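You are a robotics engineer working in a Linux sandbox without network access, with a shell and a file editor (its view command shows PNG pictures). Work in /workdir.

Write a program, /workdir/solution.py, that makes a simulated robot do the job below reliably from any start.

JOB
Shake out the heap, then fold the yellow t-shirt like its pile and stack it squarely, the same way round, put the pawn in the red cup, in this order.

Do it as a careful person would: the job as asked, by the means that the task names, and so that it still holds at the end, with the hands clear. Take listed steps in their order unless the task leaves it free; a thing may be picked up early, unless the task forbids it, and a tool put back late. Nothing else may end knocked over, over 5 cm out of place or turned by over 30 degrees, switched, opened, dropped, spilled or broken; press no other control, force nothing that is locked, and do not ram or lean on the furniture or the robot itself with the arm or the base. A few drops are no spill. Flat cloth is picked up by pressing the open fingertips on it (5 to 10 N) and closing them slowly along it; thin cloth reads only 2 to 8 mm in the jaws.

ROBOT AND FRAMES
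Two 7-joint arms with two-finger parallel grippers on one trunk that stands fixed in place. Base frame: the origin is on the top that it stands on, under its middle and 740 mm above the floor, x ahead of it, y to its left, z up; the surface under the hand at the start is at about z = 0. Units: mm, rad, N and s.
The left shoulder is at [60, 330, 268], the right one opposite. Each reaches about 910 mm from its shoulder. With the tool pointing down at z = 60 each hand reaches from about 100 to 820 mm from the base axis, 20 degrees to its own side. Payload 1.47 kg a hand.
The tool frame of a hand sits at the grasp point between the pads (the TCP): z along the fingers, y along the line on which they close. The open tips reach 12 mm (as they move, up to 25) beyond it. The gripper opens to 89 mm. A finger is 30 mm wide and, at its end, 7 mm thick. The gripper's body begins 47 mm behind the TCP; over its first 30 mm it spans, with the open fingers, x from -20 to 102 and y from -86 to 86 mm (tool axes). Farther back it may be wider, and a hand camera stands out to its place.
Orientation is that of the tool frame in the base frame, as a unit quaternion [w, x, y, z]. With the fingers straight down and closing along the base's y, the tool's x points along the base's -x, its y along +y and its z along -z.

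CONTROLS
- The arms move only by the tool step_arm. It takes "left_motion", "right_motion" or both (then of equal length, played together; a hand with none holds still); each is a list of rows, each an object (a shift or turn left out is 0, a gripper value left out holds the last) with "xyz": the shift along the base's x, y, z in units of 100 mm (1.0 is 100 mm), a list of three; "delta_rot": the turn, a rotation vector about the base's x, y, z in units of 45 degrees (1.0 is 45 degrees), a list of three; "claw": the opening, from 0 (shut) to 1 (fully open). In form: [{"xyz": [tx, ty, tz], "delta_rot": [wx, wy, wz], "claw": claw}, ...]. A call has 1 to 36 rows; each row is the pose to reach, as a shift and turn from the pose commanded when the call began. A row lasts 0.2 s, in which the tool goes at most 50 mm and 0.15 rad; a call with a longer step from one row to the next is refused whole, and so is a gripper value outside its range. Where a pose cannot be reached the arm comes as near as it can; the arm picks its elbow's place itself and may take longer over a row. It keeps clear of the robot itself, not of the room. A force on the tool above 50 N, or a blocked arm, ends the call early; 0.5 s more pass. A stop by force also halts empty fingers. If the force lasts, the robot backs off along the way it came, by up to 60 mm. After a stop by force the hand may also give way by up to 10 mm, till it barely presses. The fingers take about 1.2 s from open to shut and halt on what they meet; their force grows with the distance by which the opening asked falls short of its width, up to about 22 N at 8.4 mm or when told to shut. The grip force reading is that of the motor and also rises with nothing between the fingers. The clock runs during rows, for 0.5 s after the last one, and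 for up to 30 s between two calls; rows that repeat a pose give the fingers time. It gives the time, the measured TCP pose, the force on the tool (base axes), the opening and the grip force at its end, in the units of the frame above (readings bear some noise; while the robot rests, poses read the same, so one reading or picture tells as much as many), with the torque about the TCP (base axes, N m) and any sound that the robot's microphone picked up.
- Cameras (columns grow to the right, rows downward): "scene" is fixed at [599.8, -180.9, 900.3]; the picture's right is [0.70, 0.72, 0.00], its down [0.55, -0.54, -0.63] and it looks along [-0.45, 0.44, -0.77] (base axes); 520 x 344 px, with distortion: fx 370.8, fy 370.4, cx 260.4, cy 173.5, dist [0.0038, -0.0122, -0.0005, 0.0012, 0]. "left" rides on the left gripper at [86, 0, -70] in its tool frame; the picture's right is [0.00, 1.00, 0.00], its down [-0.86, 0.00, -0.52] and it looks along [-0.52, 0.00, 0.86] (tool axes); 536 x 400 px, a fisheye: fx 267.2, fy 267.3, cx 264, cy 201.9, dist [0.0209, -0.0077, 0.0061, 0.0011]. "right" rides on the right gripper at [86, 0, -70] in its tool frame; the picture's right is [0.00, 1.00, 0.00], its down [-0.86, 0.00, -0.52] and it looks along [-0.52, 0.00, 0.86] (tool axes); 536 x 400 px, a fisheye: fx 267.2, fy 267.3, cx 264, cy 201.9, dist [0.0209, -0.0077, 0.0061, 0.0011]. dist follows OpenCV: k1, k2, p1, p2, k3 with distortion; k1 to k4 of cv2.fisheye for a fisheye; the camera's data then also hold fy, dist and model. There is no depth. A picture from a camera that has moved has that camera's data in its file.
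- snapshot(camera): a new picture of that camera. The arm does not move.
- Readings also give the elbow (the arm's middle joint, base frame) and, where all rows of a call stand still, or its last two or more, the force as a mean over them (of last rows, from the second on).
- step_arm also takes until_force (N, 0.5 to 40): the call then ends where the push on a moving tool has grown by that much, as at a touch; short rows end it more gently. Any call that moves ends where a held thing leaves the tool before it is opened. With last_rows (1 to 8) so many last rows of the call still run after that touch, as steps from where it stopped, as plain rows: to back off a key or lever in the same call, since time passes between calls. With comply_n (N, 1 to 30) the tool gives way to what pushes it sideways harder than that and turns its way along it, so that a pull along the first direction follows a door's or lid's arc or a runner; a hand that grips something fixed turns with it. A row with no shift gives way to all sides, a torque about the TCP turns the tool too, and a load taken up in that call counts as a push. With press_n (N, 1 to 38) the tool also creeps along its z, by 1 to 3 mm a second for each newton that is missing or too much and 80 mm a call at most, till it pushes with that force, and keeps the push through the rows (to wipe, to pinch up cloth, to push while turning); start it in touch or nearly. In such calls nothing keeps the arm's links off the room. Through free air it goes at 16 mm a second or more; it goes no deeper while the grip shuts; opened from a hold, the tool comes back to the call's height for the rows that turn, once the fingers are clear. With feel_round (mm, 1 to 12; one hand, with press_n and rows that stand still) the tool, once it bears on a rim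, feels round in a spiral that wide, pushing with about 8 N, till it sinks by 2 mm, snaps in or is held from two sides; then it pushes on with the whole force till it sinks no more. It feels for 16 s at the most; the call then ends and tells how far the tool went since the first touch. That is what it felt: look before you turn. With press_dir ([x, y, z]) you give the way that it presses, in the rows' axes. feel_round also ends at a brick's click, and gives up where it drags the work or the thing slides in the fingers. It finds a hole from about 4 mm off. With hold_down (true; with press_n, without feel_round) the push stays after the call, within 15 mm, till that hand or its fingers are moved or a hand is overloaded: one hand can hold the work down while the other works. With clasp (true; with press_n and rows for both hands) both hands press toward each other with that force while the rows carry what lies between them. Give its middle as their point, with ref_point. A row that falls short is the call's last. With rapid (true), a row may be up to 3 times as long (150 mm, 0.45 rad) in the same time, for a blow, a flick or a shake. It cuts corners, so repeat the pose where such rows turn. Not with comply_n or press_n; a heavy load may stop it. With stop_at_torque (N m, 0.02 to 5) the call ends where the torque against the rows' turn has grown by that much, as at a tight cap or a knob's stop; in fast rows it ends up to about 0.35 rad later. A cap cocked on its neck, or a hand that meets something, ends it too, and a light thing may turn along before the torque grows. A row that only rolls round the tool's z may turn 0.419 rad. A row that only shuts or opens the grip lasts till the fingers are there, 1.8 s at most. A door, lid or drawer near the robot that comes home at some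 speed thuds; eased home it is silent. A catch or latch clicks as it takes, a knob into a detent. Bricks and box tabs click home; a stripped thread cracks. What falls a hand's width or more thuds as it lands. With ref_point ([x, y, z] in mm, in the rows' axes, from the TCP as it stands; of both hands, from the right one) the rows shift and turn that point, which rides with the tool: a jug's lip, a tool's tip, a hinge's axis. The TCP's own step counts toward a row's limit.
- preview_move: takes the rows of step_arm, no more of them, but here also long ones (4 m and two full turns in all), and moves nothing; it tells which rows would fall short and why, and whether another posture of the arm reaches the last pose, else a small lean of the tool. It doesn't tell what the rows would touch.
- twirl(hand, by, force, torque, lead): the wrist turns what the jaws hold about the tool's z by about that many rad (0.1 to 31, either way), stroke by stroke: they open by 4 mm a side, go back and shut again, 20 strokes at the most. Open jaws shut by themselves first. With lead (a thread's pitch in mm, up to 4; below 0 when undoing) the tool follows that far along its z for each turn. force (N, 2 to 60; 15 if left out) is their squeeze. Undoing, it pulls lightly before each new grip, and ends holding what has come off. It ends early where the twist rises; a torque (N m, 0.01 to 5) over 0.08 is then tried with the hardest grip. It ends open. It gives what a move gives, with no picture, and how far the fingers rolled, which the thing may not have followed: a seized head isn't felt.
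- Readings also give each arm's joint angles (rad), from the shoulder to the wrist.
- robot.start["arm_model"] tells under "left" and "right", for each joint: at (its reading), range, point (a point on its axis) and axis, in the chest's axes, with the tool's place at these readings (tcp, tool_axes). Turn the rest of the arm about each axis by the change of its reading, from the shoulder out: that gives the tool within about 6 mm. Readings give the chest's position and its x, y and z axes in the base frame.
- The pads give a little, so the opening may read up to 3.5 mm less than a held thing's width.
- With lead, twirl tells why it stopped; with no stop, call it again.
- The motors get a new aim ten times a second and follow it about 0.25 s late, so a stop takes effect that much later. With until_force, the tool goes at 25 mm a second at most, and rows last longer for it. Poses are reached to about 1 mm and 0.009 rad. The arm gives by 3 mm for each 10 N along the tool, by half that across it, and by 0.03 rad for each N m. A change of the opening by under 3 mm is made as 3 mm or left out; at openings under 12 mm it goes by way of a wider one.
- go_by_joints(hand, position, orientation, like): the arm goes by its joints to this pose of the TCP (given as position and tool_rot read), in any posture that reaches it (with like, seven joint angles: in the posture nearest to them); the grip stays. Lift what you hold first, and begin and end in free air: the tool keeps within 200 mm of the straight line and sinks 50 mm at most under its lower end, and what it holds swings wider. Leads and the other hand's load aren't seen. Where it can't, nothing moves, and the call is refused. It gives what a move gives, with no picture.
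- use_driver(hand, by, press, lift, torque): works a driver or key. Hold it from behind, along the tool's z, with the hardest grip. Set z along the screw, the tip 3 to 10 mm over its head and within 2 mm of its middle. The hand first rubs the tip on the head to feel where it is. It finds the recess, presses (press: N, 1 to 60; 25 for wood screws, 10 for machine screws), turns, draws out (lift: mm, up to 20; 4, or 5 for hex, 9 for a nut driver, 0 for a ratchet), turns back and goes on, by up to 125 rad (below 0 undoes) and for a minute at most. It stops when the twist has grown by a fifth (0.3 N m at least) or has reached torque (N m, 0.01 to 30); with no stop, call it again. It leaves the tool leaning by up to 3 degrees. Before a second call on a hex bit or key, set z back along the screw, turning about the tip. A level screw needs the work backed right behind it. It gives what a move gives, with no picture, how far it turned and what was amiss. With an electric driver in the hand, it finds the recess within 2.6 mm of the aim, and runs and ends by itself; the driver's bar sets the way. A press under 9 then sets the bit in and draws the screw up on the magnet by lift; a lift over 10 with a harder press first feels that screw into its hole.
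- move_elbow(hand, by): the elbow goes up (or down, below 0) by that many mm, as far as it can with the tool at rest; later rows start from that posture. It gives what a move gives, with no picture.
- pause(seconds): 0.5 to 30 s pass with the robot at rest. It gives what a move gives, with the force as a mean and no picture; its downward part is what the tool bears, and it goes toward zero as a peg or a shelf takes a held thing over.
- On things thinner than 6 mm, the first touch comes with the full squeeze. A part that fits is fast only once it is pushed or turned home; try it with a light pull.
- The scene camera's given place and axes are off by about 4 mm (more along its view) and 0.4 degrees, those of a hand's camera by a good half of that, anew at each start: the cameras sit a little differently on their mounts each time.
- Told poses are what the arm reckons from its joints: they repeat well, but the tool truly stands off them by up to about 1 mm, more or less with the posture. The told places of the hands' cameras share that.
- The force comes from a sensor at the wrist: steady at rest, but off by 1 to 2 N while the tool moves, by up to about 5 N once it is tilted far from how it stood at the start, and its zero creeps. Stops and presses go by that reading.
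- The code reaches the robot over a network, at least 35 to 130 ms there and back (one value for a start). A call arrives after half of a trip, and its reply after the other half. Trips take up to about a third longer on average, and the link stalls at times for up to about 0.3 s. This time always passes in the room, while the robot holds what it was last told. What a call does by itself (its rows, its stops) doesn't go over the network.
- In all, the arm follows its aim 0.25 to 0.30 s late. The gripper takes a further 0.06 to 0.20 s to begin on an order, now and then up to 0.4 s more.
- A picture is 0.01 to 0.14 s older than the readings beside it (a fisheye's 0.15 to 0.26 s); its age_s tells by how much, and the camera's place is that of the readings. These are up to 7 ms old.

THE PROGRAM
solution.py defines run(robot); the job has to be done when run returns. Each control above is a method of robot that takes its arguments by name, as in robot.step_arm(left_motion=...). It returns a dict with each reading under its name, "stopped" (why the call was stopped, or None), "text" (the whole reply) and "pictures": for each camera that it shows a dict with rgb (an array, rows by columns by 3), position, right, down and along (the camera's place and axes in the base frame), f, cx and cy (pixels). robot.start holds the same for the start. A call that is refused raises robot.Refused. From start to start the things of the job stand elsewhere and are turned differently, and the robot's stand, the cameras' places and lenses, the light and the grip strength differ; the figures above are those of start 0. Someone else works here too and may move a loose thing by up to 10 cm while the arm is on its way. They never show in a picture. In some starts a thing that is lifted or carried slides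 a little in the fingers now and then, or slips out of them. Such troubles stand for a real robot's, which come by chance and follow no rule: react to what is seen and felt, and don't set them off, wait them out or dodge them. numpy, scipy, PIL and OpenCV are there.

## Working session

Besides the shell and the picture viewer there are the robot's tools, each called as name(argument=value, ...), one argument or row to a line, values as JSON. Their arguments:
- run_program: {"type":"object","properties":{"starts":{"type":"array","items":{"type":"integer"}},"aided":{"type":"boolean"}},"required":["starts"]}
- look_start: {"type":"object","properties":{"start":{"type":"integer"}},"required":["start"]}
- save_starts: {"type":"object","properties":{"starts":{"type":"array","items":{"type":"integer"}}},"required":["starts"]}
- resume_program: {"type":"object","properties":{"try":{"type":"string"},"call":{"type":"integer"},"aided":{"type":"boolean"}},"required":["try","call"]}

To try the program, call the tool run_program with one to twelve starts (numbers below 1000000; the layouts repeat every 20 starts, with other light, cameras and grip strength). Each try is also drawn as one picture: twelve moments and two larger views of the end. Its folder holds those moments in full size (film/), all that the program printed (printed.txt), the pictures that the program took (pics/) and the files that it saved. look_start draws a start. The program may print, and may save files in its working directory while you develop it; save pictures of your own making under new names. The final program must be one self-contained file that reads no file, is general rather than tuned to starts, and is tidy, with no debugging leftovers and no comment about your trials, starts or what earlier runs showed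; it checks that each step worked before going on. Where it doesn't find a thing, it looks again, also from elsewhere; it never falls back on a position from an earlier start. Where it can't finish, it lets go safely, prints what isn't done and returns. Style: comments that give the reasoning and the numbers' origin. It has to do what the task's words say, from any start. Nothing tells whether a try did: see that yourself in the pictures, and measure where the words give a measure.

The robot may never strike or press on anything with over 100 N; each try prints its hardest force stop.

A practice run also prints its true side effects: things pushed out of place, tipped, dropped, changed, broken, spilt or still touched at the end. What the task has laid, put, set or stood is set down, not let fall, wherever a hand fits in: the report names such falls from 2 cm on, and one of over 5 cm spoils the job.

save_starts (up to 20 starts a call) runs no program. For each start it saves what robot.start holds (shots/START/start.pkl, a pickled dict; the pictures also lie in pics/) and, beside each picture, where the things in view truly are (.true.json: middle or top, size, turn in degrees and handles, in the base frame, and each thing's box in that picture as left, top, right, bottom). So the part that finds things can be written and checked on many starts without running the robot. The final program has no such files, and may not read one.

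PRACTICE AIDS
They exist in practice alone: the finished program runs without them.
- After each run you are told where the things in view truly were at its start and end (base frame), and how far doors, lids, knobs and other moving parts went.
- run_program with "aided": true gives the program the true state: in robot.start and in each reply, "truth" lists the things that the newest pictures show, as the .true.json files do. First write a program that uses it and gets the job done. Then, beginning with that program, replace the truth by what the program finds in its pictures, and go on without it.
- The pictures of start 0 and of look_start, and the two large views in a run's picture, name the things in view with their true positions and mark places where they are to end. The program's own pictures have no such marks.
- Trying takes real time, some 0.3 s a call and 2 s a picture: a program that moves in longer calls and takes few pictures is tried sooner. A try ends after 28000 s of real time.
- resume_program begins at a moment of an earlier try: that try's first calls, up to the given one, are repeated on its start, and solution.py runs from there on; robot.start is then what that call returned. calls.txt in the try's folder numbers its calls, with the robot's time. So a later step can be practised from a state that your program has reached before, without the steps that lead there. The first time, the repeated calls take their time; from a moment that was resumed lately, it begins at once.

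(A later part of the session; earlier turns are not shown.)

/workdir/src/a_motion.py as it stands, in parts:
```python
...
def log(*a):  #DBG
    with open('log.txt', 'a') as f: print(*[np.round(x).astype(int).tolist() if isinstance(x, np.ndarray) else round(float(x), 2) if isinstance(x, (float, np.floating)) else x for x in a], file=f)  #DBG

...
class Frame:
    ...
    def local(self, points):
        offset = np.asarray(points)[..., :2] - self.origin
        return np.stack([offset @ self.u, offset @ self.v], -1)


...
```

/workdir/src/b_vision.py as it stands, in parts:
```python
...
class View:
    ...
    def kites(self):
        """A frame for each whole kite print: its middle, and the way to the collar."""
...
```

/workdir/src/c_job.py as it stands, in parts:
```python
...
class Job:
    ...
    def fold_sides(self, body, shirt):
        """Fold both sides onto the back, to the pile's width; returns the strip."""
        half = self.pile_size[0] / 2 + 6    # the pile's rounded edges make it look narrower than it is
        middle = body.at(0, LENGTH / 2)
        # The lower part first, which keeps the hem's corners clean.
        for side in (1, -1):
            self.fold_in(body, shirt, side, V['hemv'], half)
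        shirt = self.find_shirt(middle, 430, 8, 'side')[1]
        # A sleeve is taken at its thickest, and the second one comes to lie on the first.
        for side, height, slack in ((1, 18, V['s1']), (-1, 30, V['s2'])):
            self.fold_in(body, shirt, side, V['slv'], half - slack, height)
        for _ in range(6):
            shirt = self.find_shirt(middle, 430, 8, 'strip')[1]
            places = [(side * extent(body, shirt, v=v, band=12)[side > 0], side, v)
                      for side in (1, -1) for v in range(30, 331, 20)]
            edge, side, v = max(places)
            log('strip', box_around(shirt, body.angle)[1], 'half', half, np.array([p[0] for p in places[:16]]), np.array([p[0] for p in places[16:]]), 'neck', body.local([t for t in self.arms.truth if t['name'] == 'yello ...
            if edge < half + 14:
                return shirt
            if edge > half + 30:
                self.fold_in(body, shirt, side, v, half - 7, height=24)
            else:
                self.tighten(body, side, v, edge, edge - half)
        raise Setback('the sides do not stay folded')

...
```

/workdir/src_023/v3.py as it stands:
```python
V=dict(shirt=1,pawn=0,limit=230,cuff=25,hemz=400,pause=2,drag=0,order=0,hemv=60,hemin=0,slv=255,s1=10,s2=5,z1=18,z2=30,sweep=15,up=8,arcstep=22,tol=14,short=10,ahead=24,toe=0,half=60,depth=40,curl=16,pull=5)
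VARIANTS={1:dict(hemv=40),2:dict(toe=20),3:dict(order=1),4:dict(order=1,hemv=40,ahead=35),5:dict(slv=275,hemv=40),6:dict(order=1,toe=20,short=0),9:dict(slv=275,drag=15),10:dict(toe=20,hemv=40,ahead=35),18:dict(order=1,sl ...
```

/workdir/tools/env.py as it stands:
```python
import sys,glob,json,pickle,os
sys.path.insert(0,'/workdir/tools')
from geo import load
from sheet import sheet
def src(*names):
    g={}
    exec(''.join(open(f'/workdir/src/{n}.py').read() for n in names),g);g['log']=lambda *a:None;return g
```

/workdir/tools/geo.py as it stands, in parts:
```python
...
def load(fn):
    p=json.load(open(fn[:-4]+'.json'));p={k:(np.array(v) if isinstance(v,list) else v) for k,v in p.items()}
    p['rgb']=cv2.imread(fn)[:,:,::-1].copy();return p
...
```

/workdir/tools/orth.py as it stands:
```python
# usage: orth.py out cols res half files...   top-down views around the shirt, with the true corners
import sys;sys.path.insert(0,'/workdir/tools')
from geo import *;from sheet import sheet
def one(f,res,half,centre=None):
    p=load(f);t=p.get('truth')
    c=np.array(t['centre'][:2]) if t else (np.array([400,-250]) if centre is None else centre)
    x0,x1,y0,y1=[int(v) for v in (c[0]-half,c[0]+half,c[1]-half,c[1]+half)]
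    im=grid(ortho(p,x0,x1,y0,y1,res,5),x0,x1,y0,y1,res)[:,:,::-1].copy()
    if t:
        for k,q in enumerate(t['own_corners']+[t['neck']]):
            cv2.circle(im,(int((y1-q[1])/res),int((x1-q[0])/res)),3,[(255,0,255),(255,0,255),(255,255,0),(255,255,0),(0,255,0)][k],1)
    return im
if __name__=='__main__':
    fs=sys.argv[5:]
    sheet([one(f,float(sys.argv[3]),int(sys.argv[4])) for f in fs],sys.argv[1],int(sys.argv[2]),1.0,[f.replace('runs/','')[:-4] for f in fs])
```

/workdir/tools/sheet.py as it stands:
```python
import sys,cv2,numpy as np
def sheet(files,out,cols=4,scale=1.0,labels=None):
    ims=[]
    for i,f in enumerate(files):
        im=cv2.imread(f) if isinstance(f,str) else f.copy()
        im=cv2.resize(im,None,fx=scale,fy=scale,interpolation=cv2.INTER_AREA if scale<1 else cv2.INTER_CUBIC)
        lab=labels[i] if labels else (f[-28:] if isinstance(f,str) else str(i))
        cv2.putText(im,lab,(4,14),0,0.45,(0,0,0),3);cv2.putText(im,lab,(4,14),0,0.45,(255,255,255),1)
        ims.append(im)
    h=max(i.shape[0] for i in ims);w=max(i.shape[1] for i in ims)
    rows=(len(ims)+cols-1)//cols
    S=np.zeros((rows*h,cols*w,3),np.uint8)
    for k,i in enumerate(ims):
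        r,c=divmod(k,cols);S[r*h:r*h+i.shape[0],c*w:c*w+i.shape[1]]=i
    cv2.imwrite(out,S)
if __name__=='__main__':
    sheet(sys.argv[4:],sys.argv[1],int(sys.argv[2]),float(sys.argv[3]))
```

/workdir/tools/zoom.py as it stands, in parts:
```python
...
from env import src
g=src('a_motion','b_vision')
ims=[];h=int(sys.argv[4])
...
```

```bash
cd /workdir; cat > /tmp/t4.py <<'E'
import sys,glob,re,ast;sys.path.insert(0,'/workdir/tools')
import numpy as np
for f in sorted(glob.glob('runs/024_*/log.txt')):
    body=None
    for l in open(f):
        m=re.search(r"snap \w+ (spread|side|strip|packet) (\{.*\})",l)
        if m:
            t=ast.literal_eval(m[2])
            if m[1]=='spread': last=t
            else:
                def loc(p):
                    o,a=body;d=np.array(p[:2])-o;a=np.radians(a);return [int(-d[0]*np.sin(a)+d[1]*np.cos(a)),int(d[0]*np.cos(a)+d[1]*np.sin(a))]
                if m[1]=='side': print('\n'+f[9:16],'ang',round(body[1]),'flat',loc(last['neck']),[loc(p) for p in last['own_corners'][:2]],end=' ')
                print(m[1],loc(t['neck']),[loc(p) for p in t['own_corners'][:2]] if m[1]!='strip' else '',end=' ')
        m=re.match(r"spread .* whole (\[[^]]*\]) ([-\d.]+)",l)
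        if m: body=(np.array(ast.literal_eval(m[1])),float(m[2]))
E
python3 /tmp/t4.py | sed 's/, /,/g'; python3 tools/orth.py /tmp/a.png 7 1.7 215 $(ls runs/024_start{0,5,6,13,17,4}/v*_side.png) $(for s in 0 5 6 13 17 4; do ls runs/024_start$s/v*_strip.png|head -2; done | head -7); grep "^spread\|^pick\|^rope\|SETBACK" runs/024_start17/log.txt | cut -c1-150
```

```text
start0/ ang -1 flat [1,369] [[-146,9],[130,2]] side [1,360] [[-40,0],[34,4]] strip [0,360]  packet [0,360] [[-24,366],[40,366]] 
start13 ang -1 flat [1,365] [[-147,7],[128,2]] side [4,359] [[-48,3],[93,46]] strip [4,360]  packet [5,360] [[-65,370],[96,344]] 
start14 ang 0 flat [4,376] [[-151,5],[128,5]] side [7,369] [[-50,5],[49,7]] strip [6,369]  packet [6,370] [[-49,366],[37,356]] 
start16 ang 0 flat [8,375] [[-144,7],[137,7]] side [7,368] [[-46,9],[54,11]] strip [5,370]  packet [7,370] [[-51,374],[51,372]] 
start17 ang 0 flat [-1,368] [[-143,6],[133,7]] side [-5,363] [[-38,2],[63,-3]] strip [-5,363]  packet [-3,360] [[-46,362],[65,360]] 
start18 ang 1 flat [-6,374] [[-151,2],[134,4]] side [-2,367] [[-26,6],[47,14]] strip [-3,369]  packet [-2,369] [[-37,372],[39,367]] 
start18 ang 0 flat [0,367] [[-148,7],[124,10]] side [-3,360] [[-64,15],[42,9]] strip [0,360]  packet [-1,362] [[-41,376],[56,361]] 
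start19 ang 1 flat [0,376] [[-152,10],[135,5]] side [-1,370] [[-38,19],[57,7]] strip [-1,373]  packet [0,372] [[-33,358],[48,369]] 
start2/ ang -1 flat [-1,377] [[-146,3],[132,3]] side [-1,371] [[-40,10],[38,8]] strip [0,372]  packet [0,369] [[-34,362],[35,351]] 
start3/ ang 0 flat [0,368] [[-143,4],[132,7]] side [-1,362] [[-54,7],[37,7]] strip [-2,363]  packet [-1,364] [[-29,357],[32,359]] 
start4/ ang 2 flat [0,380] [[-148,15],[133,16]] side [-1,373] [[-53,18],[31,23]] strip [0,377]  packet [0,378] [[-43,364],[34,354]] 
start5/ ang 0 flat [-4,375] [[-145,7],[134,4]] side [-8,366] [[-38,12],[41,5]] strip [-9,368]  packet [-6,369] [[-33,366],[39,371]] 
start6/ ang 0 flat [8,375] [[-141,8],[140,12]] side [8,369] [[-42,4],[27,17]] strip [6,370]  packet [8,371] [[-31,374],[42,375]] 
start6/ ang 3 flat [12,375] [[-142,0],[133,12]] side [13,367] [[-50,2],[32,15]] strip [12,368]  strip [11,366]  packet [12,366] [[-33,371],[34,366]] spread [] whole [443, -204] -158.77 84.35 175.73 hem area 24784.0 print 8.0
pick 0 [375, -331] [252, -166] [228, -278]
rope [586, -70] [-44, -90] 414.81
spread ['tips'] whole [449, -71] -74.22 14.66 56.38 hem ([618.0, -169.0], -178, 264, 15.5) area 88928.0 print 604.0
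spread ['tips', 'hem'] whole [431, -118] -98.05 23.64 68.57 hem ([423.0, -118.0], -104, 280, 33.3) area 74584.0 print 0.0
pick 1 [541, -153] [288, -82] [558, -152]
rope [556, -94] [-56, -83] 387.53
spread ['tips'] whole [460, -65] -75.33 22.27 71.33 hem ([477.0, -72.0], -72, 251, 16.3) area 73616.0 print 0.0
spread ['tips', 'tips'] whole [440, -425] 69.89 23.03 64.28 hem ([492.0, -128.0], -66, 256, 27.3) area 72000.0 print 0.0
spread ['tips', 'tips', 'tips'] whole [465, -103] -84.65 20.19 87.87 hem ([343.0, -253.0], -3, 281, 4.1) area 82536.0 print 0.0
spread ['tips', 'tips', 'hem'] whole [273, -240] -1.36 3.11 9.66 hem ([283.0, -239.0], -2, 280, 6.7) area 107292.0 print 616.0
spread ['tips', 'hem', 'aside'] whole [591, -184] -171.07 38.92 101.36 hem ([440.0, -98.0], -99, 281, 5.1) area 57036.0 print 0.0
spread ['hem', 'aside', 'hem'] whole [247, -240] 0.09 2.23 10.64 hem ([256.0, -244.0], 1, 279, 6.8) area 105764.0 print 0.0
SETBACK the shirt sticks out over the pile
SETBACK the pawn is not where it was seen
SETBACK the pawn is not where it was seen
```

View /tmp/a.png

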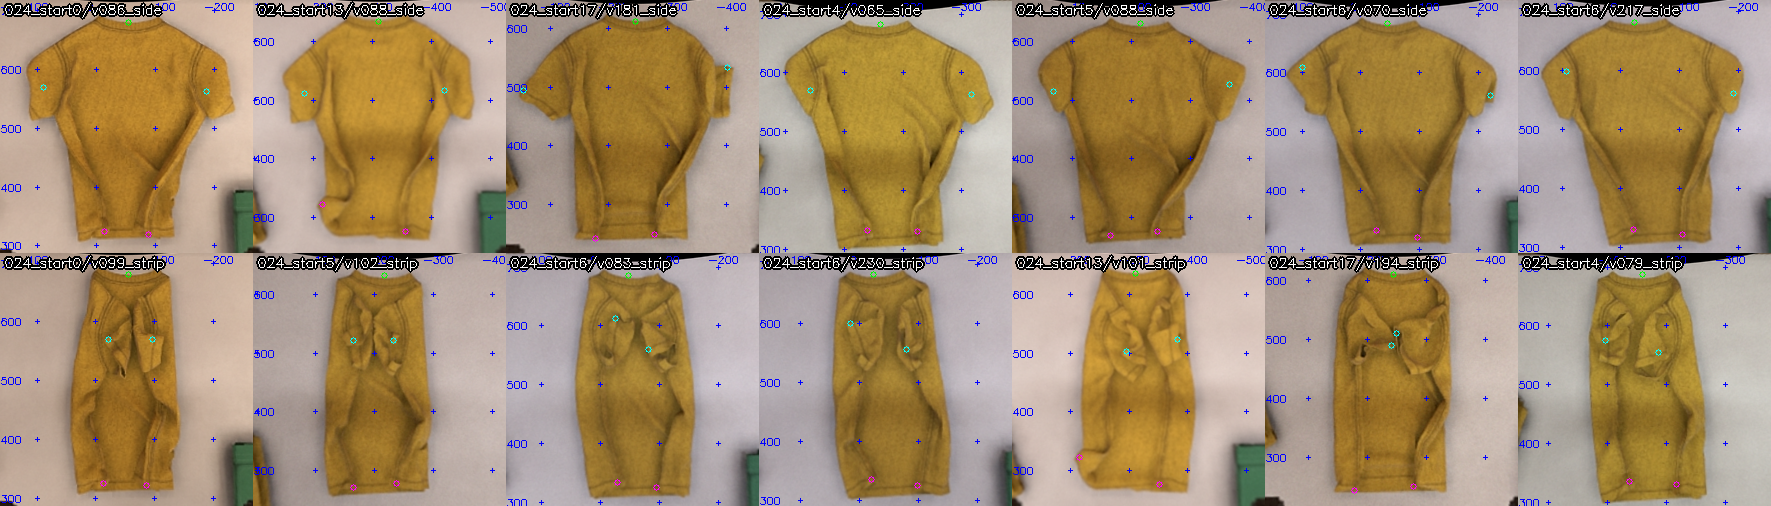

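```bash
cd /workdir; awk '/SETBACK the shirt sticks/{f=1} f' runs/024_start17/log.txt | grep -v "snap\|put_down" | sed 's/ r=[0-9]*//;s/, /,/g' | cut -c1-230 | head -42; cat > /tmp/t5.py <<'E'
import sys,glob,re,ast;sys.path.insert(0,'/workdir/tools')
from env import *
import numpy as np
from scipy import ndimage
g=src('a_motion','b_vision')
for f in sorted(glob.glob('runs/02[34]_*/v*_placed.png')):
    p=load(f);l=[x for x in open(f[:f.rindex('/')]+'/log.txt') if x.startswith('pile')][-1]
    m=re.match(r'pile (\[.*?\]) (\S+) (\[.*?\]) (\S+)',l);pile=g['Frame'](ast.literal_eval(m[1]),float(m[2]))
    v=g['View'](p,float(m[4])+20)
    ks=[k for k in v.kites() if g['norm'](k.origin-pile.origin)<60]
    if not ks: continue
    cloth=g['morph'](ndimage.binary_fill_holes(v.yellow),2,4);st=g['blobs'](cloth)[0]
    fr,size=g['box_around'](st,pile.angle);loc=fr.local(g['GRID'][st]);out=[]
    for ax in (0,1):
        for sg in (1,-1):
            e=[(sg*loc[np.abs(loc[:,1-ax]-c)<5,ax]).max() for c in range(-70,71,10)]
            out.append(int(size[ax]/2-1-np.median(e)))
    t=p['truth'];print(f[5:-11],size.round(),round(fr.angle-pile.angle),out,'fill',round(g['area'](st)/size.prod(),2),'true',pile.local(np.array(t['corners'])).round().astype(int).tolist(),t['top_z'],pile.local(np.array(t['neck'])).round())
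E
python3 /tmp/t5.py
```

```text
SETBACK the shirt sticks out over the pile
[238] t=460.0 rise L[570,335,470,0,30,0] F[0,1,0] o=88.8 q=[0.0,-0.3,-0.0,1.8,0.0,1.1,-0.0] R[322,65,288,0,14,0] F[0,0,0] o=88.8 q=[1.0,-0.1,0.1,2.0,-0.2,1.2,1.2]  
[239] t=462.4 swing R[430,-400,300,0,0,0] F[0,0,0] o=88.8 q=[-0.2,-0.3,-0.0,2.1,-0.0,1.4,-0.2]  
[240] t=464.2 swing L[273,321,338,-20,13,-5] F[0,1,0] o=88.8 q=[-0.3,-1.1,0.1,2.5,0.2,1.6,-0.6]  
things (array([181.8962963 ,284.13333333]),None) [356,316]
plan 30.14 right [182,284,15,120,-3,5] [356,316,15,60,3,5]
plan 34.4 right [182,284,16,120,-6,10] [356,316,16,60,6,10]
plan 35.53 right [182,284,15,105,-2,6] [356,316,15,60,3,5]
[242] t=467.4 swing L[570,335,470,0,30,0] F[0,1,0] o=88.8 q=[-0.0,-0.3,0.0,1.8,0.0,1.1,-0.0]  
[243] t=469.4 swing R[329,131,200,60,0,0] F[1,0,0] o=88.8 q=[0.8,0.2,0.2,1.8,-0.1,1.1,0.0]  
[244] preview right hand would fall short: row 4 (row 4: the arm would meet the robot's body; short by 46.0 mm and 0.0 rad; no clear posture rea
[245] preview every row is in reach
[246] t=472.4 take_pawn R[188,275,66,120,-6,10] F[0,1,0] o=60.0 q=[1.0,0.6,0.4,1.8,-0.1,0.7,-0.7]  
[247] t=475.0 take_pawn R[183,282,24,120,-6,10] F[0,0,0] o=60.0 q=[1.0,0.7,0.4,1.7,-0.1,0.6,-0.7]   NOTE right hand out of reach,approached as far as the arm can: row 10 (row 10: the arm would meet the robot's body; short by 5.0 m
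SETBACK the pawn is not where it was seen
[248] t=477.0 rise R[183,282,119,120,-6,10] F[0,0,0] o=88.8 q=[1.0,0.5,0.4,1.7,-0.1,0.8,-0.7]  
[250] t=481.4 rise L[570,335,470,0,30,0] F[0,1,0] o=88.8 q=[-0.0,-0.3,0.0,1.8,0.0,1.1,-0.0] R[183,282,120,120,-6,10] F[0,0,0] o=88.8 q=[1.0,0.5,0.4,1.7,-0.1,0.8,-0.7]  
[251] t=484.2 swing R[431,-399,300,0,0,0] F[0,0,0] o=88.8 q=[-0.2,-0.3,-0.0,2.1,-0.0,1.4,-0.2]  
[252] t=486.1 swing L[273,321,338,-20,13,-5] F[-1,0,0] o=88.8 q=[-0.3,-1.1,0.1,2.5,0.2,1.6,-0.6]  
things (array([182.37956204,284.        ]),None) [356,316]
plan 29.26 right [182,284,15,120,-3,5] [356,316,15,60,3,5]
plan 33.99 right [182,284,16,120,-6,10] [356,316,16,60,6,10]
plan 34.71 right [182,284,15,105,-2,6] [356,316,15,60,3,5]
[254] t=489.0 swing L[571,335,470,0,30,0] F[0,1,-1] o=88.8 q=[-0.0,-0.3,0.0,1.8,0.0,1.1,-0.0]  
[255] t=491.2 swing R[330,132,200,60,0,0] F[0,-1,0] o=88.8 q=[1.0,0.2,0.0,1.8,-0.0,1.1,-0.0]  
[256] preview right hand would fall short: row 4 (row 4: the arm would meet the robot's body; short by 38.0 mm and 0.0 rad; no clear posture rea
[257] preview every row is in reach
[258] t=494.9 take_pawn R[189,274,65,120,-6,10] F[0,0,0] o=59.6 q=[1.1,0.5,0.2,1.8,0.1,0.7,-0.8]  
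[259] t=497.8 take_pawn R[183,282,24,120,-6,10] F[0,0,0] o=59.6 q=[1.2,0.6,0.2,1.8,0.0,0.6,-0.8]   NOTE right hand out of reach,approached as far as the arm can: row 11 (row 11: the arm would meet the robot's body; short by 7.0 mm
SETBACK the pawn is not where it was seen
[260] t=499.1 rise R[183,282,119,120,-6,10] F[0,1,-1] o=88.8 q=[1.1,0.5,0.2,1.7,0.0,0.8,-0.8]  
[262] t=502.7 rise L[570,335,470,0,30,0] F[0,1,0] o=88.8 q=[-0.0,-0.3,0.0,1.8,0.0,1.1,-0.0] R[183,282,120,120,-6,10] F[0,0,0] o=88.4 q=[1.1,0.5,0.2,1.7,0.0,0.8,-0.8]  
[263] t=505.7 swing R[431,-399,300,0,0,0] F[0,0,0] o=88.4 q=[-0.2,-0.3,-0.0,2.1,-0.0,1.4,-0.2]  
[264] t=507.5 swing L[273,321,338,-20,13,-5] F[0,0,0] o=88.8 q=[-0.3,-1.1,0.1,2.5,0.2,1.6,-0.6]  
things (array([182.20588235,283.92647059]),None) [356,316]
plan 29.6 right [182,284,15,120,-3,5] [356,316,15,60,3,5]
plan 34.18 right [182,284,16,120,-6,10] [356,316,16,60,6,10]
plan 34.82 right [182,284,15,105,-2,6] [356,316,15,60,3,5]
[266] t=510.4 swing L[571,335,470,0,30,0] F[0,1,0] o=88.8 q=[-0.0,-0.3,0.0,1.8,0.0,1.1,-0.0]  
[267] t=513.3 swing R[331,129,200,60,0,0] F[0,0,0] o=88.4 q=[0.9,0.2,0.1,1.8,-0.0,1.1,0.0]  
[268] preview right hand would fall short: row 4 (row 4: the arm would meet the robot's body; short by 52.0 mm and 0.0 rad; no clear posture rea
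[269] preview right hand would fall short: row 4 (row 4: the arm would meet the robot's body; short by 19.0 mm and 0.0 rad; no clear posture rea
023_start19/v158 [194. 193.] 1 [5, 2, 0, 1] fill 0.89 true [[87, 107], [91, -72], [-93, -72], [-77, 109]] 77.0 [-4. 95.]
023_start9/v121 [185. 207.] -2 [6, 1, 5, 1] fill 0.85 true [[76, 111], [102, -56], [-79, -62], [-74, 112]] 79.0 [-8. 99.]
024_start13/v143 [200. 193.] 0 [2, 5, 2, 1] fill 0.89 true [[-101, 92], [102, 95], [82, -89], [-99, -64]] 81.0 [-7. 81.]
024_start14/v122 [183. 197.] -2 [2, 1, 5, 1] fill 0.9 true [[-84, 91], [82, 106], [98, -69], [-76, -85]] 74.0 [-12.  92.]
024_start17/v236 [213. 201.] 1 [2, 9, 6, 1] fill 0.85 true [[-84, 104], [92, 92], [107, -70], [-99, -73]] 76.0 [11. 90.]
024_start18/v121 [176. 204.] 3 [2, 1, 10, 0] fill 0.88 true [[-81, 117], [71, 114], [73, -71], [-87, -58]] 83.0 [-12.  85.]
024_start19/v124 [175. 191.] -2 [2, 0, 0, 1] fill 0.93 true [[88, 98], [83, -73], [-82, -80], [-85, 98]] 75.0 [-9. 92.]
024_start2/v121 [180. 196.] -3 [4, 2, 5, 0] fill 0.89 true [[69, 111], [87, -70], [-82, -92], [-93, 89]] 78.0 [-22.  88.]
024_start3/v139 [186. 201.] 3 [11, 4, 4, 2] fill 0.86 true [[-76, 113], [85, 99], [82, -76], [-98, -66]] 78.0 [ 1. 94.]
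024_start4/v119 [186. 192.] -2 [4, 3, 2, 0] fill 0.91 true [[77, 108], [89, -71], [-87, -85], [-86, 98]] 79.0 [-16.  79.]
024_start5/v143 [181. 198.] 2 [3, 0, 4, 1] fill 0.9 true [[-93, 107], [68, 109], [79, -75], [-100, -75]] 78.0 [-21.  83.]
```

```bash
cd /workdir; ls; ls src tools; wc -l src/*.py; cat src/v3.py; cat tools/mk.py
```

```text
dev
pics
runs
shots
solution.py
src
src_023
start0
tools
view
src:
a_motion.py
b_vision.py
c_job.py
v1.py
v2.py
v3.py
x1.py
x2.py

tools:
env.py
fake.py
fk.py
geo.py
ik.py
last.sh
lg.py
mk.py
orth.py
sheet.py
t_edges.py
t_flat.py
t_lay.py
t_pawn.py
t_plan.py
t_spread.py
t_vis.py
tab.py
zoom.py
  353 src/a_motion.py
  312 src/b_vision.py
  793 src/c_job.py
   11 src/v1.py
    2 src/v2.py
    2 src/v3.py
  111 src/x1.py
   22 src/x2.py
 1606 total
V=dict(limit=330,redo=0,hemv=60,slv=275,s1=7,s2=2,short=10)
VARIANTS={2:dict(short=18),3:dict(short=18),5:dict(hemv=45),6:dict(short=2),14:dict(short=18,hemv=45),17:dict(short=2),18:dict(redo=1,limit=400),13:dict(hemv=75)}
# usage: mk.py files...  -> solution.py, with a table that tells the start number from the hand's first pose (practice only)
import sys,pickle
K={tuple(pickle.load(open(f'shots/{s}/start.pkl','rb'))['right_position']):s for s in range(20)}
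src=''.join(open(f).read()+'\n' for f in sys.argv[1:])
src+=f'''
def start_no(robot):
    K={K!r}
    p=np.array(robot.start['right_position'])
    return K[min(K,key=lambda k:np.linalg.norm(p-k))]
'''
open('solution.py','w').write(src)
```

```bash
cd /workdir; cat src/a_motion.py
```

```text
"""Shake out the heap, fold the yellow t-shirt like its pile, stack it, and put the pawn in the red cup.

The shirt is hung by a tip to find its corners, spread face down with two hands, folded at both
sides and then in half, and turned over as it is laid on the pile. Each step is checked by the
jaws' opening and by a picture; a step that fails is repeated, or the shirt is spread anew.
Lengths are in mm, angles in degrees and forces in N.
"""
import time
from contextlib import suppress

import cv2
import numpy as np
from scipy import ndimage, optimize
from scipy.spatial.transform import Rotation
import json  #DBG
T0 = time.time()  #DBG
def log(*a):  #DBG
    with open('log.txt', 'a') as f: print(*[np.round(x).astype(int).tolist() if isinstance(x, np.ndarray) else round(float(x), 2) if isinstance(x, (float, np.floating)) else x for x in a], file=f)  #DBG

HANDS = ('left', 'right')
SIDE = {'left': 1, 'right': -1}

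# The gripper, from its data sheet.
WIDE = 89.0         # full opening
TIP = 24.5          # how far the shut fingertips reach beyond the TCP
FINGER = 15.0       # half a finger's width
EYE = np.array([86.0, 0.0, -70.0 - TIP])    # the hand's camera, in tool axes from the fingertips
# The arm, from robot.start["arm_model"].
UPPER_ARM, FOREARM = 298.0, 351.0
ELBOW_AHEAD = 52.0                      # how far the elbow sits ahead of the upper arm's axis
WRIST_BACK, WRIST_ASIDE = 247.0, 76.0   # where joint 6 sits, from the TCP
STRETCH = (180.0, 635.0)                # shoulder to joint 6, with a reserve at both ends
ARM_SIDE = 115.0                        # how far the elbow and the forearm stand out to the side
# Outer points of the hand's camera, body and wrist, in tool axes from the fingertips.
HULL = np.array([[104, 0, -85], [104, 0, -115], [-65, 0, -125], [-65, 0, -165], [0, 62, -75],
                 [0, -62, -75], [0, 50, -270], [0, -50, -270], [50, 0, -270], [-50, 0, -270]], float)


class Setback(Exception):
    """A step did not work; the caller lets go and tries again."""


# ---------------------------------------------------------------- plane geometry

def unit(angle):
    return np.array([np.cos(np.radians(angle)), np.sin(np.radians(angle))])


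def heading(vector):
    return float(np.degrees(np.arctan2(vector[1], vector[0])))


def norm(vector):
    return float(np.linalg.norm(vector))


def wrap(angle, half=180.0):
    return (angle + half) % (2 * half) - half


def cheapest(options):
    return min(options, key=lambda option: option[0])


class Frame:
    """Axes on the table: v runs along `angle`, u to the left of it."""

    def __init__(self, origin, angle):
        self.origin, self.angle = np.array(origin[:2], float), float(angle)
        self.u, self.v = unit(angle + 90), unit(angle)

    def at(self, u, v):
        return self.origin + np.multiply.outer(u, self.u) + np.multiply.outer(v, self.v)

    def local(self, points):
        offset = np.asarray(points)[..., :2] - self.origin
        return np.stack([offset @ self.u, offset @ self.v], -1)


# ---------------------------------------------------------------- poses
# A pose is [x, y, z, yaw, lean x, lean y]: the place of the shut fingertips, the way in which the
# camera stands out (the jaws close across it), and how far the fingers point away from plumb.

def pose(xy, z, yaw, lean=(0.0, 0.0)):
    return np.array([xy[0], xy[1], z, yaw, lean[0], lean[1]], float)


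def shifted(p, by=(0.0, 0.0), up=0.0):
    return p + [by[0], by[1], up, 0, 0, 0]


def placed(p, xy=None, z=None):
    return pose(p if xy is None else xy, p[2] if z is None else z, p[3], p[4:])


def leaning(p):
    return Rotation.from_rotvec([p[5], -p[4], 0], degrees=True)


def rotation(p):
    return leaning(p) * Rotation.from_euler('xz', [180, p[3]], degrees=True)


def tcp(p):
    return p[:3] - TIP * rotation(p).apply([0, 0, 1])


def backed(p, by):
    """Drawn back along the fingers."""
    return np.r_[p[:3] - rotation(p).apply([0, 0, by]), p[3:]]


def peering(p, height):
    """Turned like p, with the thing at its place and that height 190 mm from the camera, clear of the fingers."""
    return np.r_[[*p[:2], height] - rotation(p).apply([40, 0, 90]), p[3:]]


def in_turn(*stations):
    """Turn a series of {hand: pose} into {hand: series of poses}."""
    return {hand: [station[hand] for station in stations] for hand in stations[0]}


class Arms:
    """Moves the hands through fingertip poses and keeps the latest reading."""

    def __init__(self, robot):
        self.robot, self.reading = robot, robot.start
        self.shoulder = {hand: np.add(robot.start['chest position'], robot.start['arm_model'][hand]['point'][0])
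                         for hand in HANDS}
        self.opening = {hand: self.reading[hand + '_opening'] for hand in HANDS}
        self.wall = np.inf      # x of the wall beyond the table, once it has been seen
        # A pale wall to the left can't be told from the table, so the arms keep to where the left
        # one stands at the start, and later to where things are seen to stand.
        self.free_y = max(self.shoulder['left'][1] + ARM_SIDE + 10, self.reading['left_position'][1] + 60)
        self.n = 0; self.truth = robot.start.get('truth')  #DBG

    def note(self, tag, hands=HANDS):  #DBG
        l = self.reading; self.n += 1  #DBG
        import sys; tag = tag or next(f.f_code.co_name for f in (sys._getframe(k) for k in range(2, 9)) if f.f_code.co_name not in ('go', 'play', 'swing', 'by_joints', 'note', '<genexpr>'))  #DBG
        log(f"[{self.n}] t={l['time_s']:.1f} r={time.time()-T0:.0f} {tag}", *[f"{h[0].upper()}{self.now(h).round().astype(int).tolist()} F{np.round(l[h+'_contact_force']).astype(int).tolist()} o={l[h+'_opening']} q={np.round(l[h+'_joint angles'],1).tolist()}" for h in hands], f"ey={l['left_elbow'][1]:.0f}" if l['left_elbow'][1] > 365 else '', ('STOP ' + l['stopped'][:110]) if l['stopped'] else '', *['NOTE ' + x[:170] for x in l['text'].split('\n') if any(k in x for k in ('short', 'sound', 'hardest press', 'reach', 'clear'))])  #DBG
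    def now(self, hand):
        w, x, y, z = self.reading[hand + '_tool_rot']
        tool = Rotation.from_quat([x, y, z, w])
        along = tool.apply([0, 0, 1])
        tips = self.reading[hand + '_position'] + TIP * along
        p = pose(tips, tips[2], 0, np.degrees(np.arccos(np.clip(-along[2], -1, 1))) * unit(heading(along)))
        # The joints tell which full turn the wrist is on, so that it is never wound into its stop.
        joints = self.reading[hand + '_joint angles']
        rough = -SIDE[hand] * np.degrees(joints[0] + joints[2] - joints[6])
        p[3] = rough + wrap(heading((leaning(p).inv() * tool).apply([1, 0, 0])) - rough)
        return p

    def gap(self, hand):
        return self.reading[hand + '_opening']

    def force(self, hand):
        return np.array(self.reading[hand + '_contact_force'])

    def azimuth(self, hand, point):
        return heading(point[:2] - self.shoulder[hand][:2])

    def excess(self, hand, p):
        """By how many mm and degrees a pose breaks each limit: two of the room, then those of the arm."""
        tool = rotation(p)
        top = p[:3] - (WRIST_BACK + TIP) * tool.apply([0, 0, 1])
        azimuth = self.azimuth(hand, top)
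        wrist = top - WRIST_ASIDE * leaning(p).apply([*unit(azimuth), 0]) - self.shoulder[hand]
        stretch = norm(wrist)
        bend = (UPPER_ARM ** 2 + stretch ** 2 - FOREARM ** 2) / (2 * UPPER_ARM * stretch)
        rise = np.arctan2(wrist[2], norm(wrist[:2])) + np.arccos(np.clip(bend, -1, 1))
        elbow, (ahead, aside) = UPPER_ARM * np.cos(rise), unit(azimuth)
        far, left = (p[:3] + tool.apply(HULL)).max(0)[:2]
        # An upper arm that leans back swings out to the left as the arm turns to the right.
        behind = (ELBOW_AHEAD - elbow) * np.sin(np.radians(np.clip(-2.5 * azimuth, 0, 90))) - 15
        arm_left = max(max(elbow * aside, wrist[1]) + ARM_SIDE * abs(ahead), behind + ARM_SIDE)
        return (far - (self.wall - 12), max(left, self.shoulder[hand][1] + arm_left) - self.free_y,
                stretch - STRETCH[1], STRETCH[0] - stretch,
                abs(p[3] - azimuth) - 155)      # joint 7 ends at 175

    def strain(self, hand, p):
        return sum(max(0.0, amount) for amount in self.excess(hand, p))

    def check_room(self, hand, p):
        """Refuse a pose that uses up the whole margin to a wall."""
        if max(self.excess(hand, p)[:2]) > max(12, 2 + max(self.excess(hand, self.now(hand))[:2])):
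            log('ROOM', hand, p, np.array(self.excess(hand, p)))  #DBG
            raise Setback('a wall is in the way')

    def eased(self, poses, along=None):
        """Add to all of {hand: pose} the least common lean (along one way, if given) that fits."""
        ways = [unit(angle) for angle in range(0, 360, 30)] if along is None else [along, -along]
        best = (np.inf, poses)
        for amount in range(0, 56, 4):
            if amount >= best[0]:
                break
            for way in ways:
                trial = {hand: p + [0, 0, 0, 0, *(amount * way)] for hand, p in poses.items()}
                cost = amount + 3 * sum(self.strain(hand, p) for hand, p in trial.items())
                if cost < best[0]:
                    best = (cost, trial)
        if best[0] > 70: log('STRAIN', best[0], *best[1].values())  #DBG
        return best[1]

    def stance(self, hand, points, closing):
        """The cost and pose of a hand at the first point, jaws along `closing`, that reaches them all.

        It leans only about the closing line, so that both fingertips meet the table together.
        """
        azimuth = self.azimuth(hand, points[0])
        options = []
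        for yaw in (azimuth + wrap(closing + quarter - azimuth) for quarter in (90, -90)):
            for lean in range(-40, 51, 5):
                poses = [pose(point, 0, yaw, lean * unit(yaw)) for point in points]
                cost = abs(lean) + 0.1 * abs(yaw - azimuth) + 3 * sum(self.strain(hand, p) for p in poses)
                options.append((cost, poses[0]))
        return cheapest(options)

    def vantage(self, hand, xy, height):
        """A pose whose camera looks down on xy from that height, or from as near it as it can.

        With a lean of 14 degrees toward the camera, plumb lies in the middle of the picture's
        clear part; the picture's long side is best laid along y.
        """
        outward = unit(self.azimuth(hand, np.asarray(xy)))
        options = []
        for yaw in range(-180, 181, 20):
            for lean in (14, 2, 26):
                for aside in (0, 50, 100, 150, -50):
                    p = pose((0, 0), 0, yaw, lean * unit(yaw))
                    p[:3] = [*(xy + aside * outward), height] - rotation(p).apply(EYE)
                    cost = 3 * self.strain(hand, p) + 0.2 * abs(yaw) + abs(lean - 14) + 0.5 * abs(aside)
                    options.append((cost, p))
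        return cheapest(options)[1]

    def row(self, hand, p):
        start = self.now(hand)
        turn = rotation(p) * rotation(start).inv()
        return {'xyz': ((tcp(p) - tcp(start)) / 100).tolist(),
                'delta_rot': (turn.as_rotvec(degrees=True) / 45).tolist(),
                'claw': float(np.clip(self.opening[hand] / WIDE, 0, 1))}

    def reaches(self, hand, poses):
        """Whether the robot itself finds the way through these poses clear of its own parts."""
        reply = self.robot.preview_move(**{hand + '_motion': [self.row(hand, p) for p in poses]})
        self.n += 1; log(f'[{self.n}] preview', reply['text'][:130])  #DBG
        return 'fall short' not in reply['text']

    def play(self, paths, **options):
        """Run {hand: [(pose, opening or None), ...]} row by row, 36 rows to a call."""
        count, done = len(next(iter(paths.values()))), 0
        while done < count:
            batch = {hand: path[done:done + 36] for hand, path in paths.items()}
            holding = [hand for hand in paths if self.opening[hand] == 0]
            motions = {}
            for hand, path in batch.items():
                motions[hand + '_motion'] = rows = []
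                for p, opening in path:
                    if opening is not None:
                        self.opening[hand] = opening
                    rows.append(self.row(hand, p))
            try:
                self.reading = self.robot.step_arm(**motions, **options)
            except self.robot.Refused as refusal:
                raise Setback(str(refusal))
            self.note('', paths)  #DBG
            stopped = self.reading['stopped']
            if not stopped:
                if any(norm(self.now(hand)[:3] - path[-1][0][:3]) > 30 for hand, path in batch.items()):
                    raise Setback('the arms cannot get there')
                done += 36
            elif 'until_force' in options:
                return
            elif 'left the tool' in stopped and not any(self.opening[hand] == 0 for hand in holding):
                # Cloth that drops off open fingers ends the call too: go on from the nearest row.
                misses = sum(np.linalg.norm([p - self.now(hand) for p, _ in path], axis=1)
                             for hand, path in batch.items())
                done += int(np.argmin(misses)) + 1
            else:
                raise Setback(stopped)

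    def go(self, goals, step=45.0, turn=8.0, opening=None, hold=0, **options):
        """Move in straight lines through {hand: pose or list of poses}.

        `step` (mm) and `turn` limit a row, a little under the robot's 50 mm and 0.15 rad; `step`
        and `opening` may also be lists, with one value for each leg.
        """
        goals = {hand: goal if isinstance(goal, list) else [goal] for hand, goal in goals.items()}
        here = {hand: self.now(hand) for hand in goals}
        paths = {hand: [] for hand in goals}
        for leg in range(len(next(iter(goals.values())))):
            leg_step = step[leg] if isinstance(step, list) else step
            leg_opening = opening[leg] if isinstance(opening, list) else opening
            ways = {hand: goals[hand][leg] - here[hand] for hand in goals}
            rows = max(1, *(int(np.ceil(max(norm(way[:3]) / leg_step, norm(way[3:]) / turn)))
                            for way in ways.values()))
            for hand, way in ways.items():
                self.check_room(hand, goals[hand][leg])
                paths[hand] += [(here[hand] + way * (row + 1) / rows, leg_opening) for row in range(rows)]
                here[hand] = goals[hand][leg]
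        self.play({hand: path + path[-1:] * hold for hand, path in paths.items()}, **options)

    def swing(self, hand, p):
        """Go through free air by the joints, which also puts the elbow back straight up.

        The hand then goes round the shoulder and bulges by up to a tenth of its way; where that
        would take it to the wall, it goes by a point farther in.
        """
        self.check_room(hand, p)
        here, foot = self.now(hand), self.shoulder[hand][:2]
        polar = np.array([[norm(q[:2] - foot), self.azimuth(hand, q)] for q in (here, p)])
        nearness = []
        for part in np.linspace(0, 1, 11):
            radius, azimuth = polar[0] + part * (polar[1] - polar[0])
            radius += 0.35 * part * (1 - part) * norm(p[:3] - here[:3])
            nearness.append(self.excess(hand, placed(here + part * (p - here), foot + radius * unit(azimuth)))[0])
        bulge = max(nearness) - max(0, nearness[0], nearness[-1])
        if bulge > 2:
            self.by_joints(hand, self.eased({hand: shifted((here + p) / 2, (-70 - bulge, 0))})[hand])
        self.by_joints(hand, p)

    def by_joints(self, hand, p):
        azimuth = self.azimuth(hand, p)
        radius = norm(tcp(p)[:2] - self.shoulder[hand][:2])
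        pitch = (radius - 480) / 300 + (330 - p[2]) / 500   # rough; it only picks the posture
        mirror = -SIDE[hand]
        like = [mirror * np.radians(azimuth), pitch, 0, 2.0, 0, 1.2, mirror * np.radians(azimuth - p[3])]
        x, y, z, w = rotation(p).as_quat()
        try:
            self.reading = self.robot.go_by_joints(hand=hand, position=tcp(p).tolist(),
                                                   orientation=[w, x, y, z], like=like)
        except self.robot.Refused:
            log('REFUSED', hand, p)  #DBG
            return self.go({hand: p})
        self.note('swing', [hand])  #DBG
        if self.reading['stopped']:
            raise Setback(self.reading['stopped'])

    def rise(self, z, hands=HANDS):
        """Take empty hands straight up to z at least, and open them wide for the cameras."""
        goals = {hand: self.eased({hand: placed(self.now(hand), z=max(z, self.now(hand)[2]))})[hand] for hand in hands
                 if self.now(hand)[2] < z - 10 or self.opening[hand] < WIDE - 3}
        if goals:
            self.go(goals, opening=WIDE)

    def picture(self, hand, name=None):
        time.sleep(0.3)     # a picture is up to 0.26 s old, and has to show the arm at rest
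        reply = self.robot.snapshot(camera=hand)
        self.n += 1; p = reply['pictures'][hand]; self.truth = reply.get('truth'); t = next((t for t in self.truth or [] if t['name'] == 'yellow t-shirt'), None)  #DBG
        import sys; name = name or next(f.f_code.co_name for f in (sys._getframe(k) for k in range(1, 9)) if f.f_code.co_name not in ('look', 'view', 'look_at_shirt', 'picture', '<genexpr>'))  #DBG
        log(f'[{self.n}] snap', hand, name, {k: np.round(t[k]).astype(int).tolist() if k != 'lies_open' else t[k] for k in ('own_corners', 'neck', 'top_z', 'lies_open')} if t else '')  #DBG
        cv2.imwrite(f'v{self.n:03d}_{name}.png', p['rgb'][:, :, ::-1])  #DBG
        json.dump({**{k: (v.tolist() if isinstance(v, np.ndarray) else v) for k, v in p.items() if k != 'rgb'}, 'truth': t, 'all': self.truth}, open(f'v{self.n:03d}_{name}.json', 'w'))  #DBG
        return reply['pictures'][hand]
```

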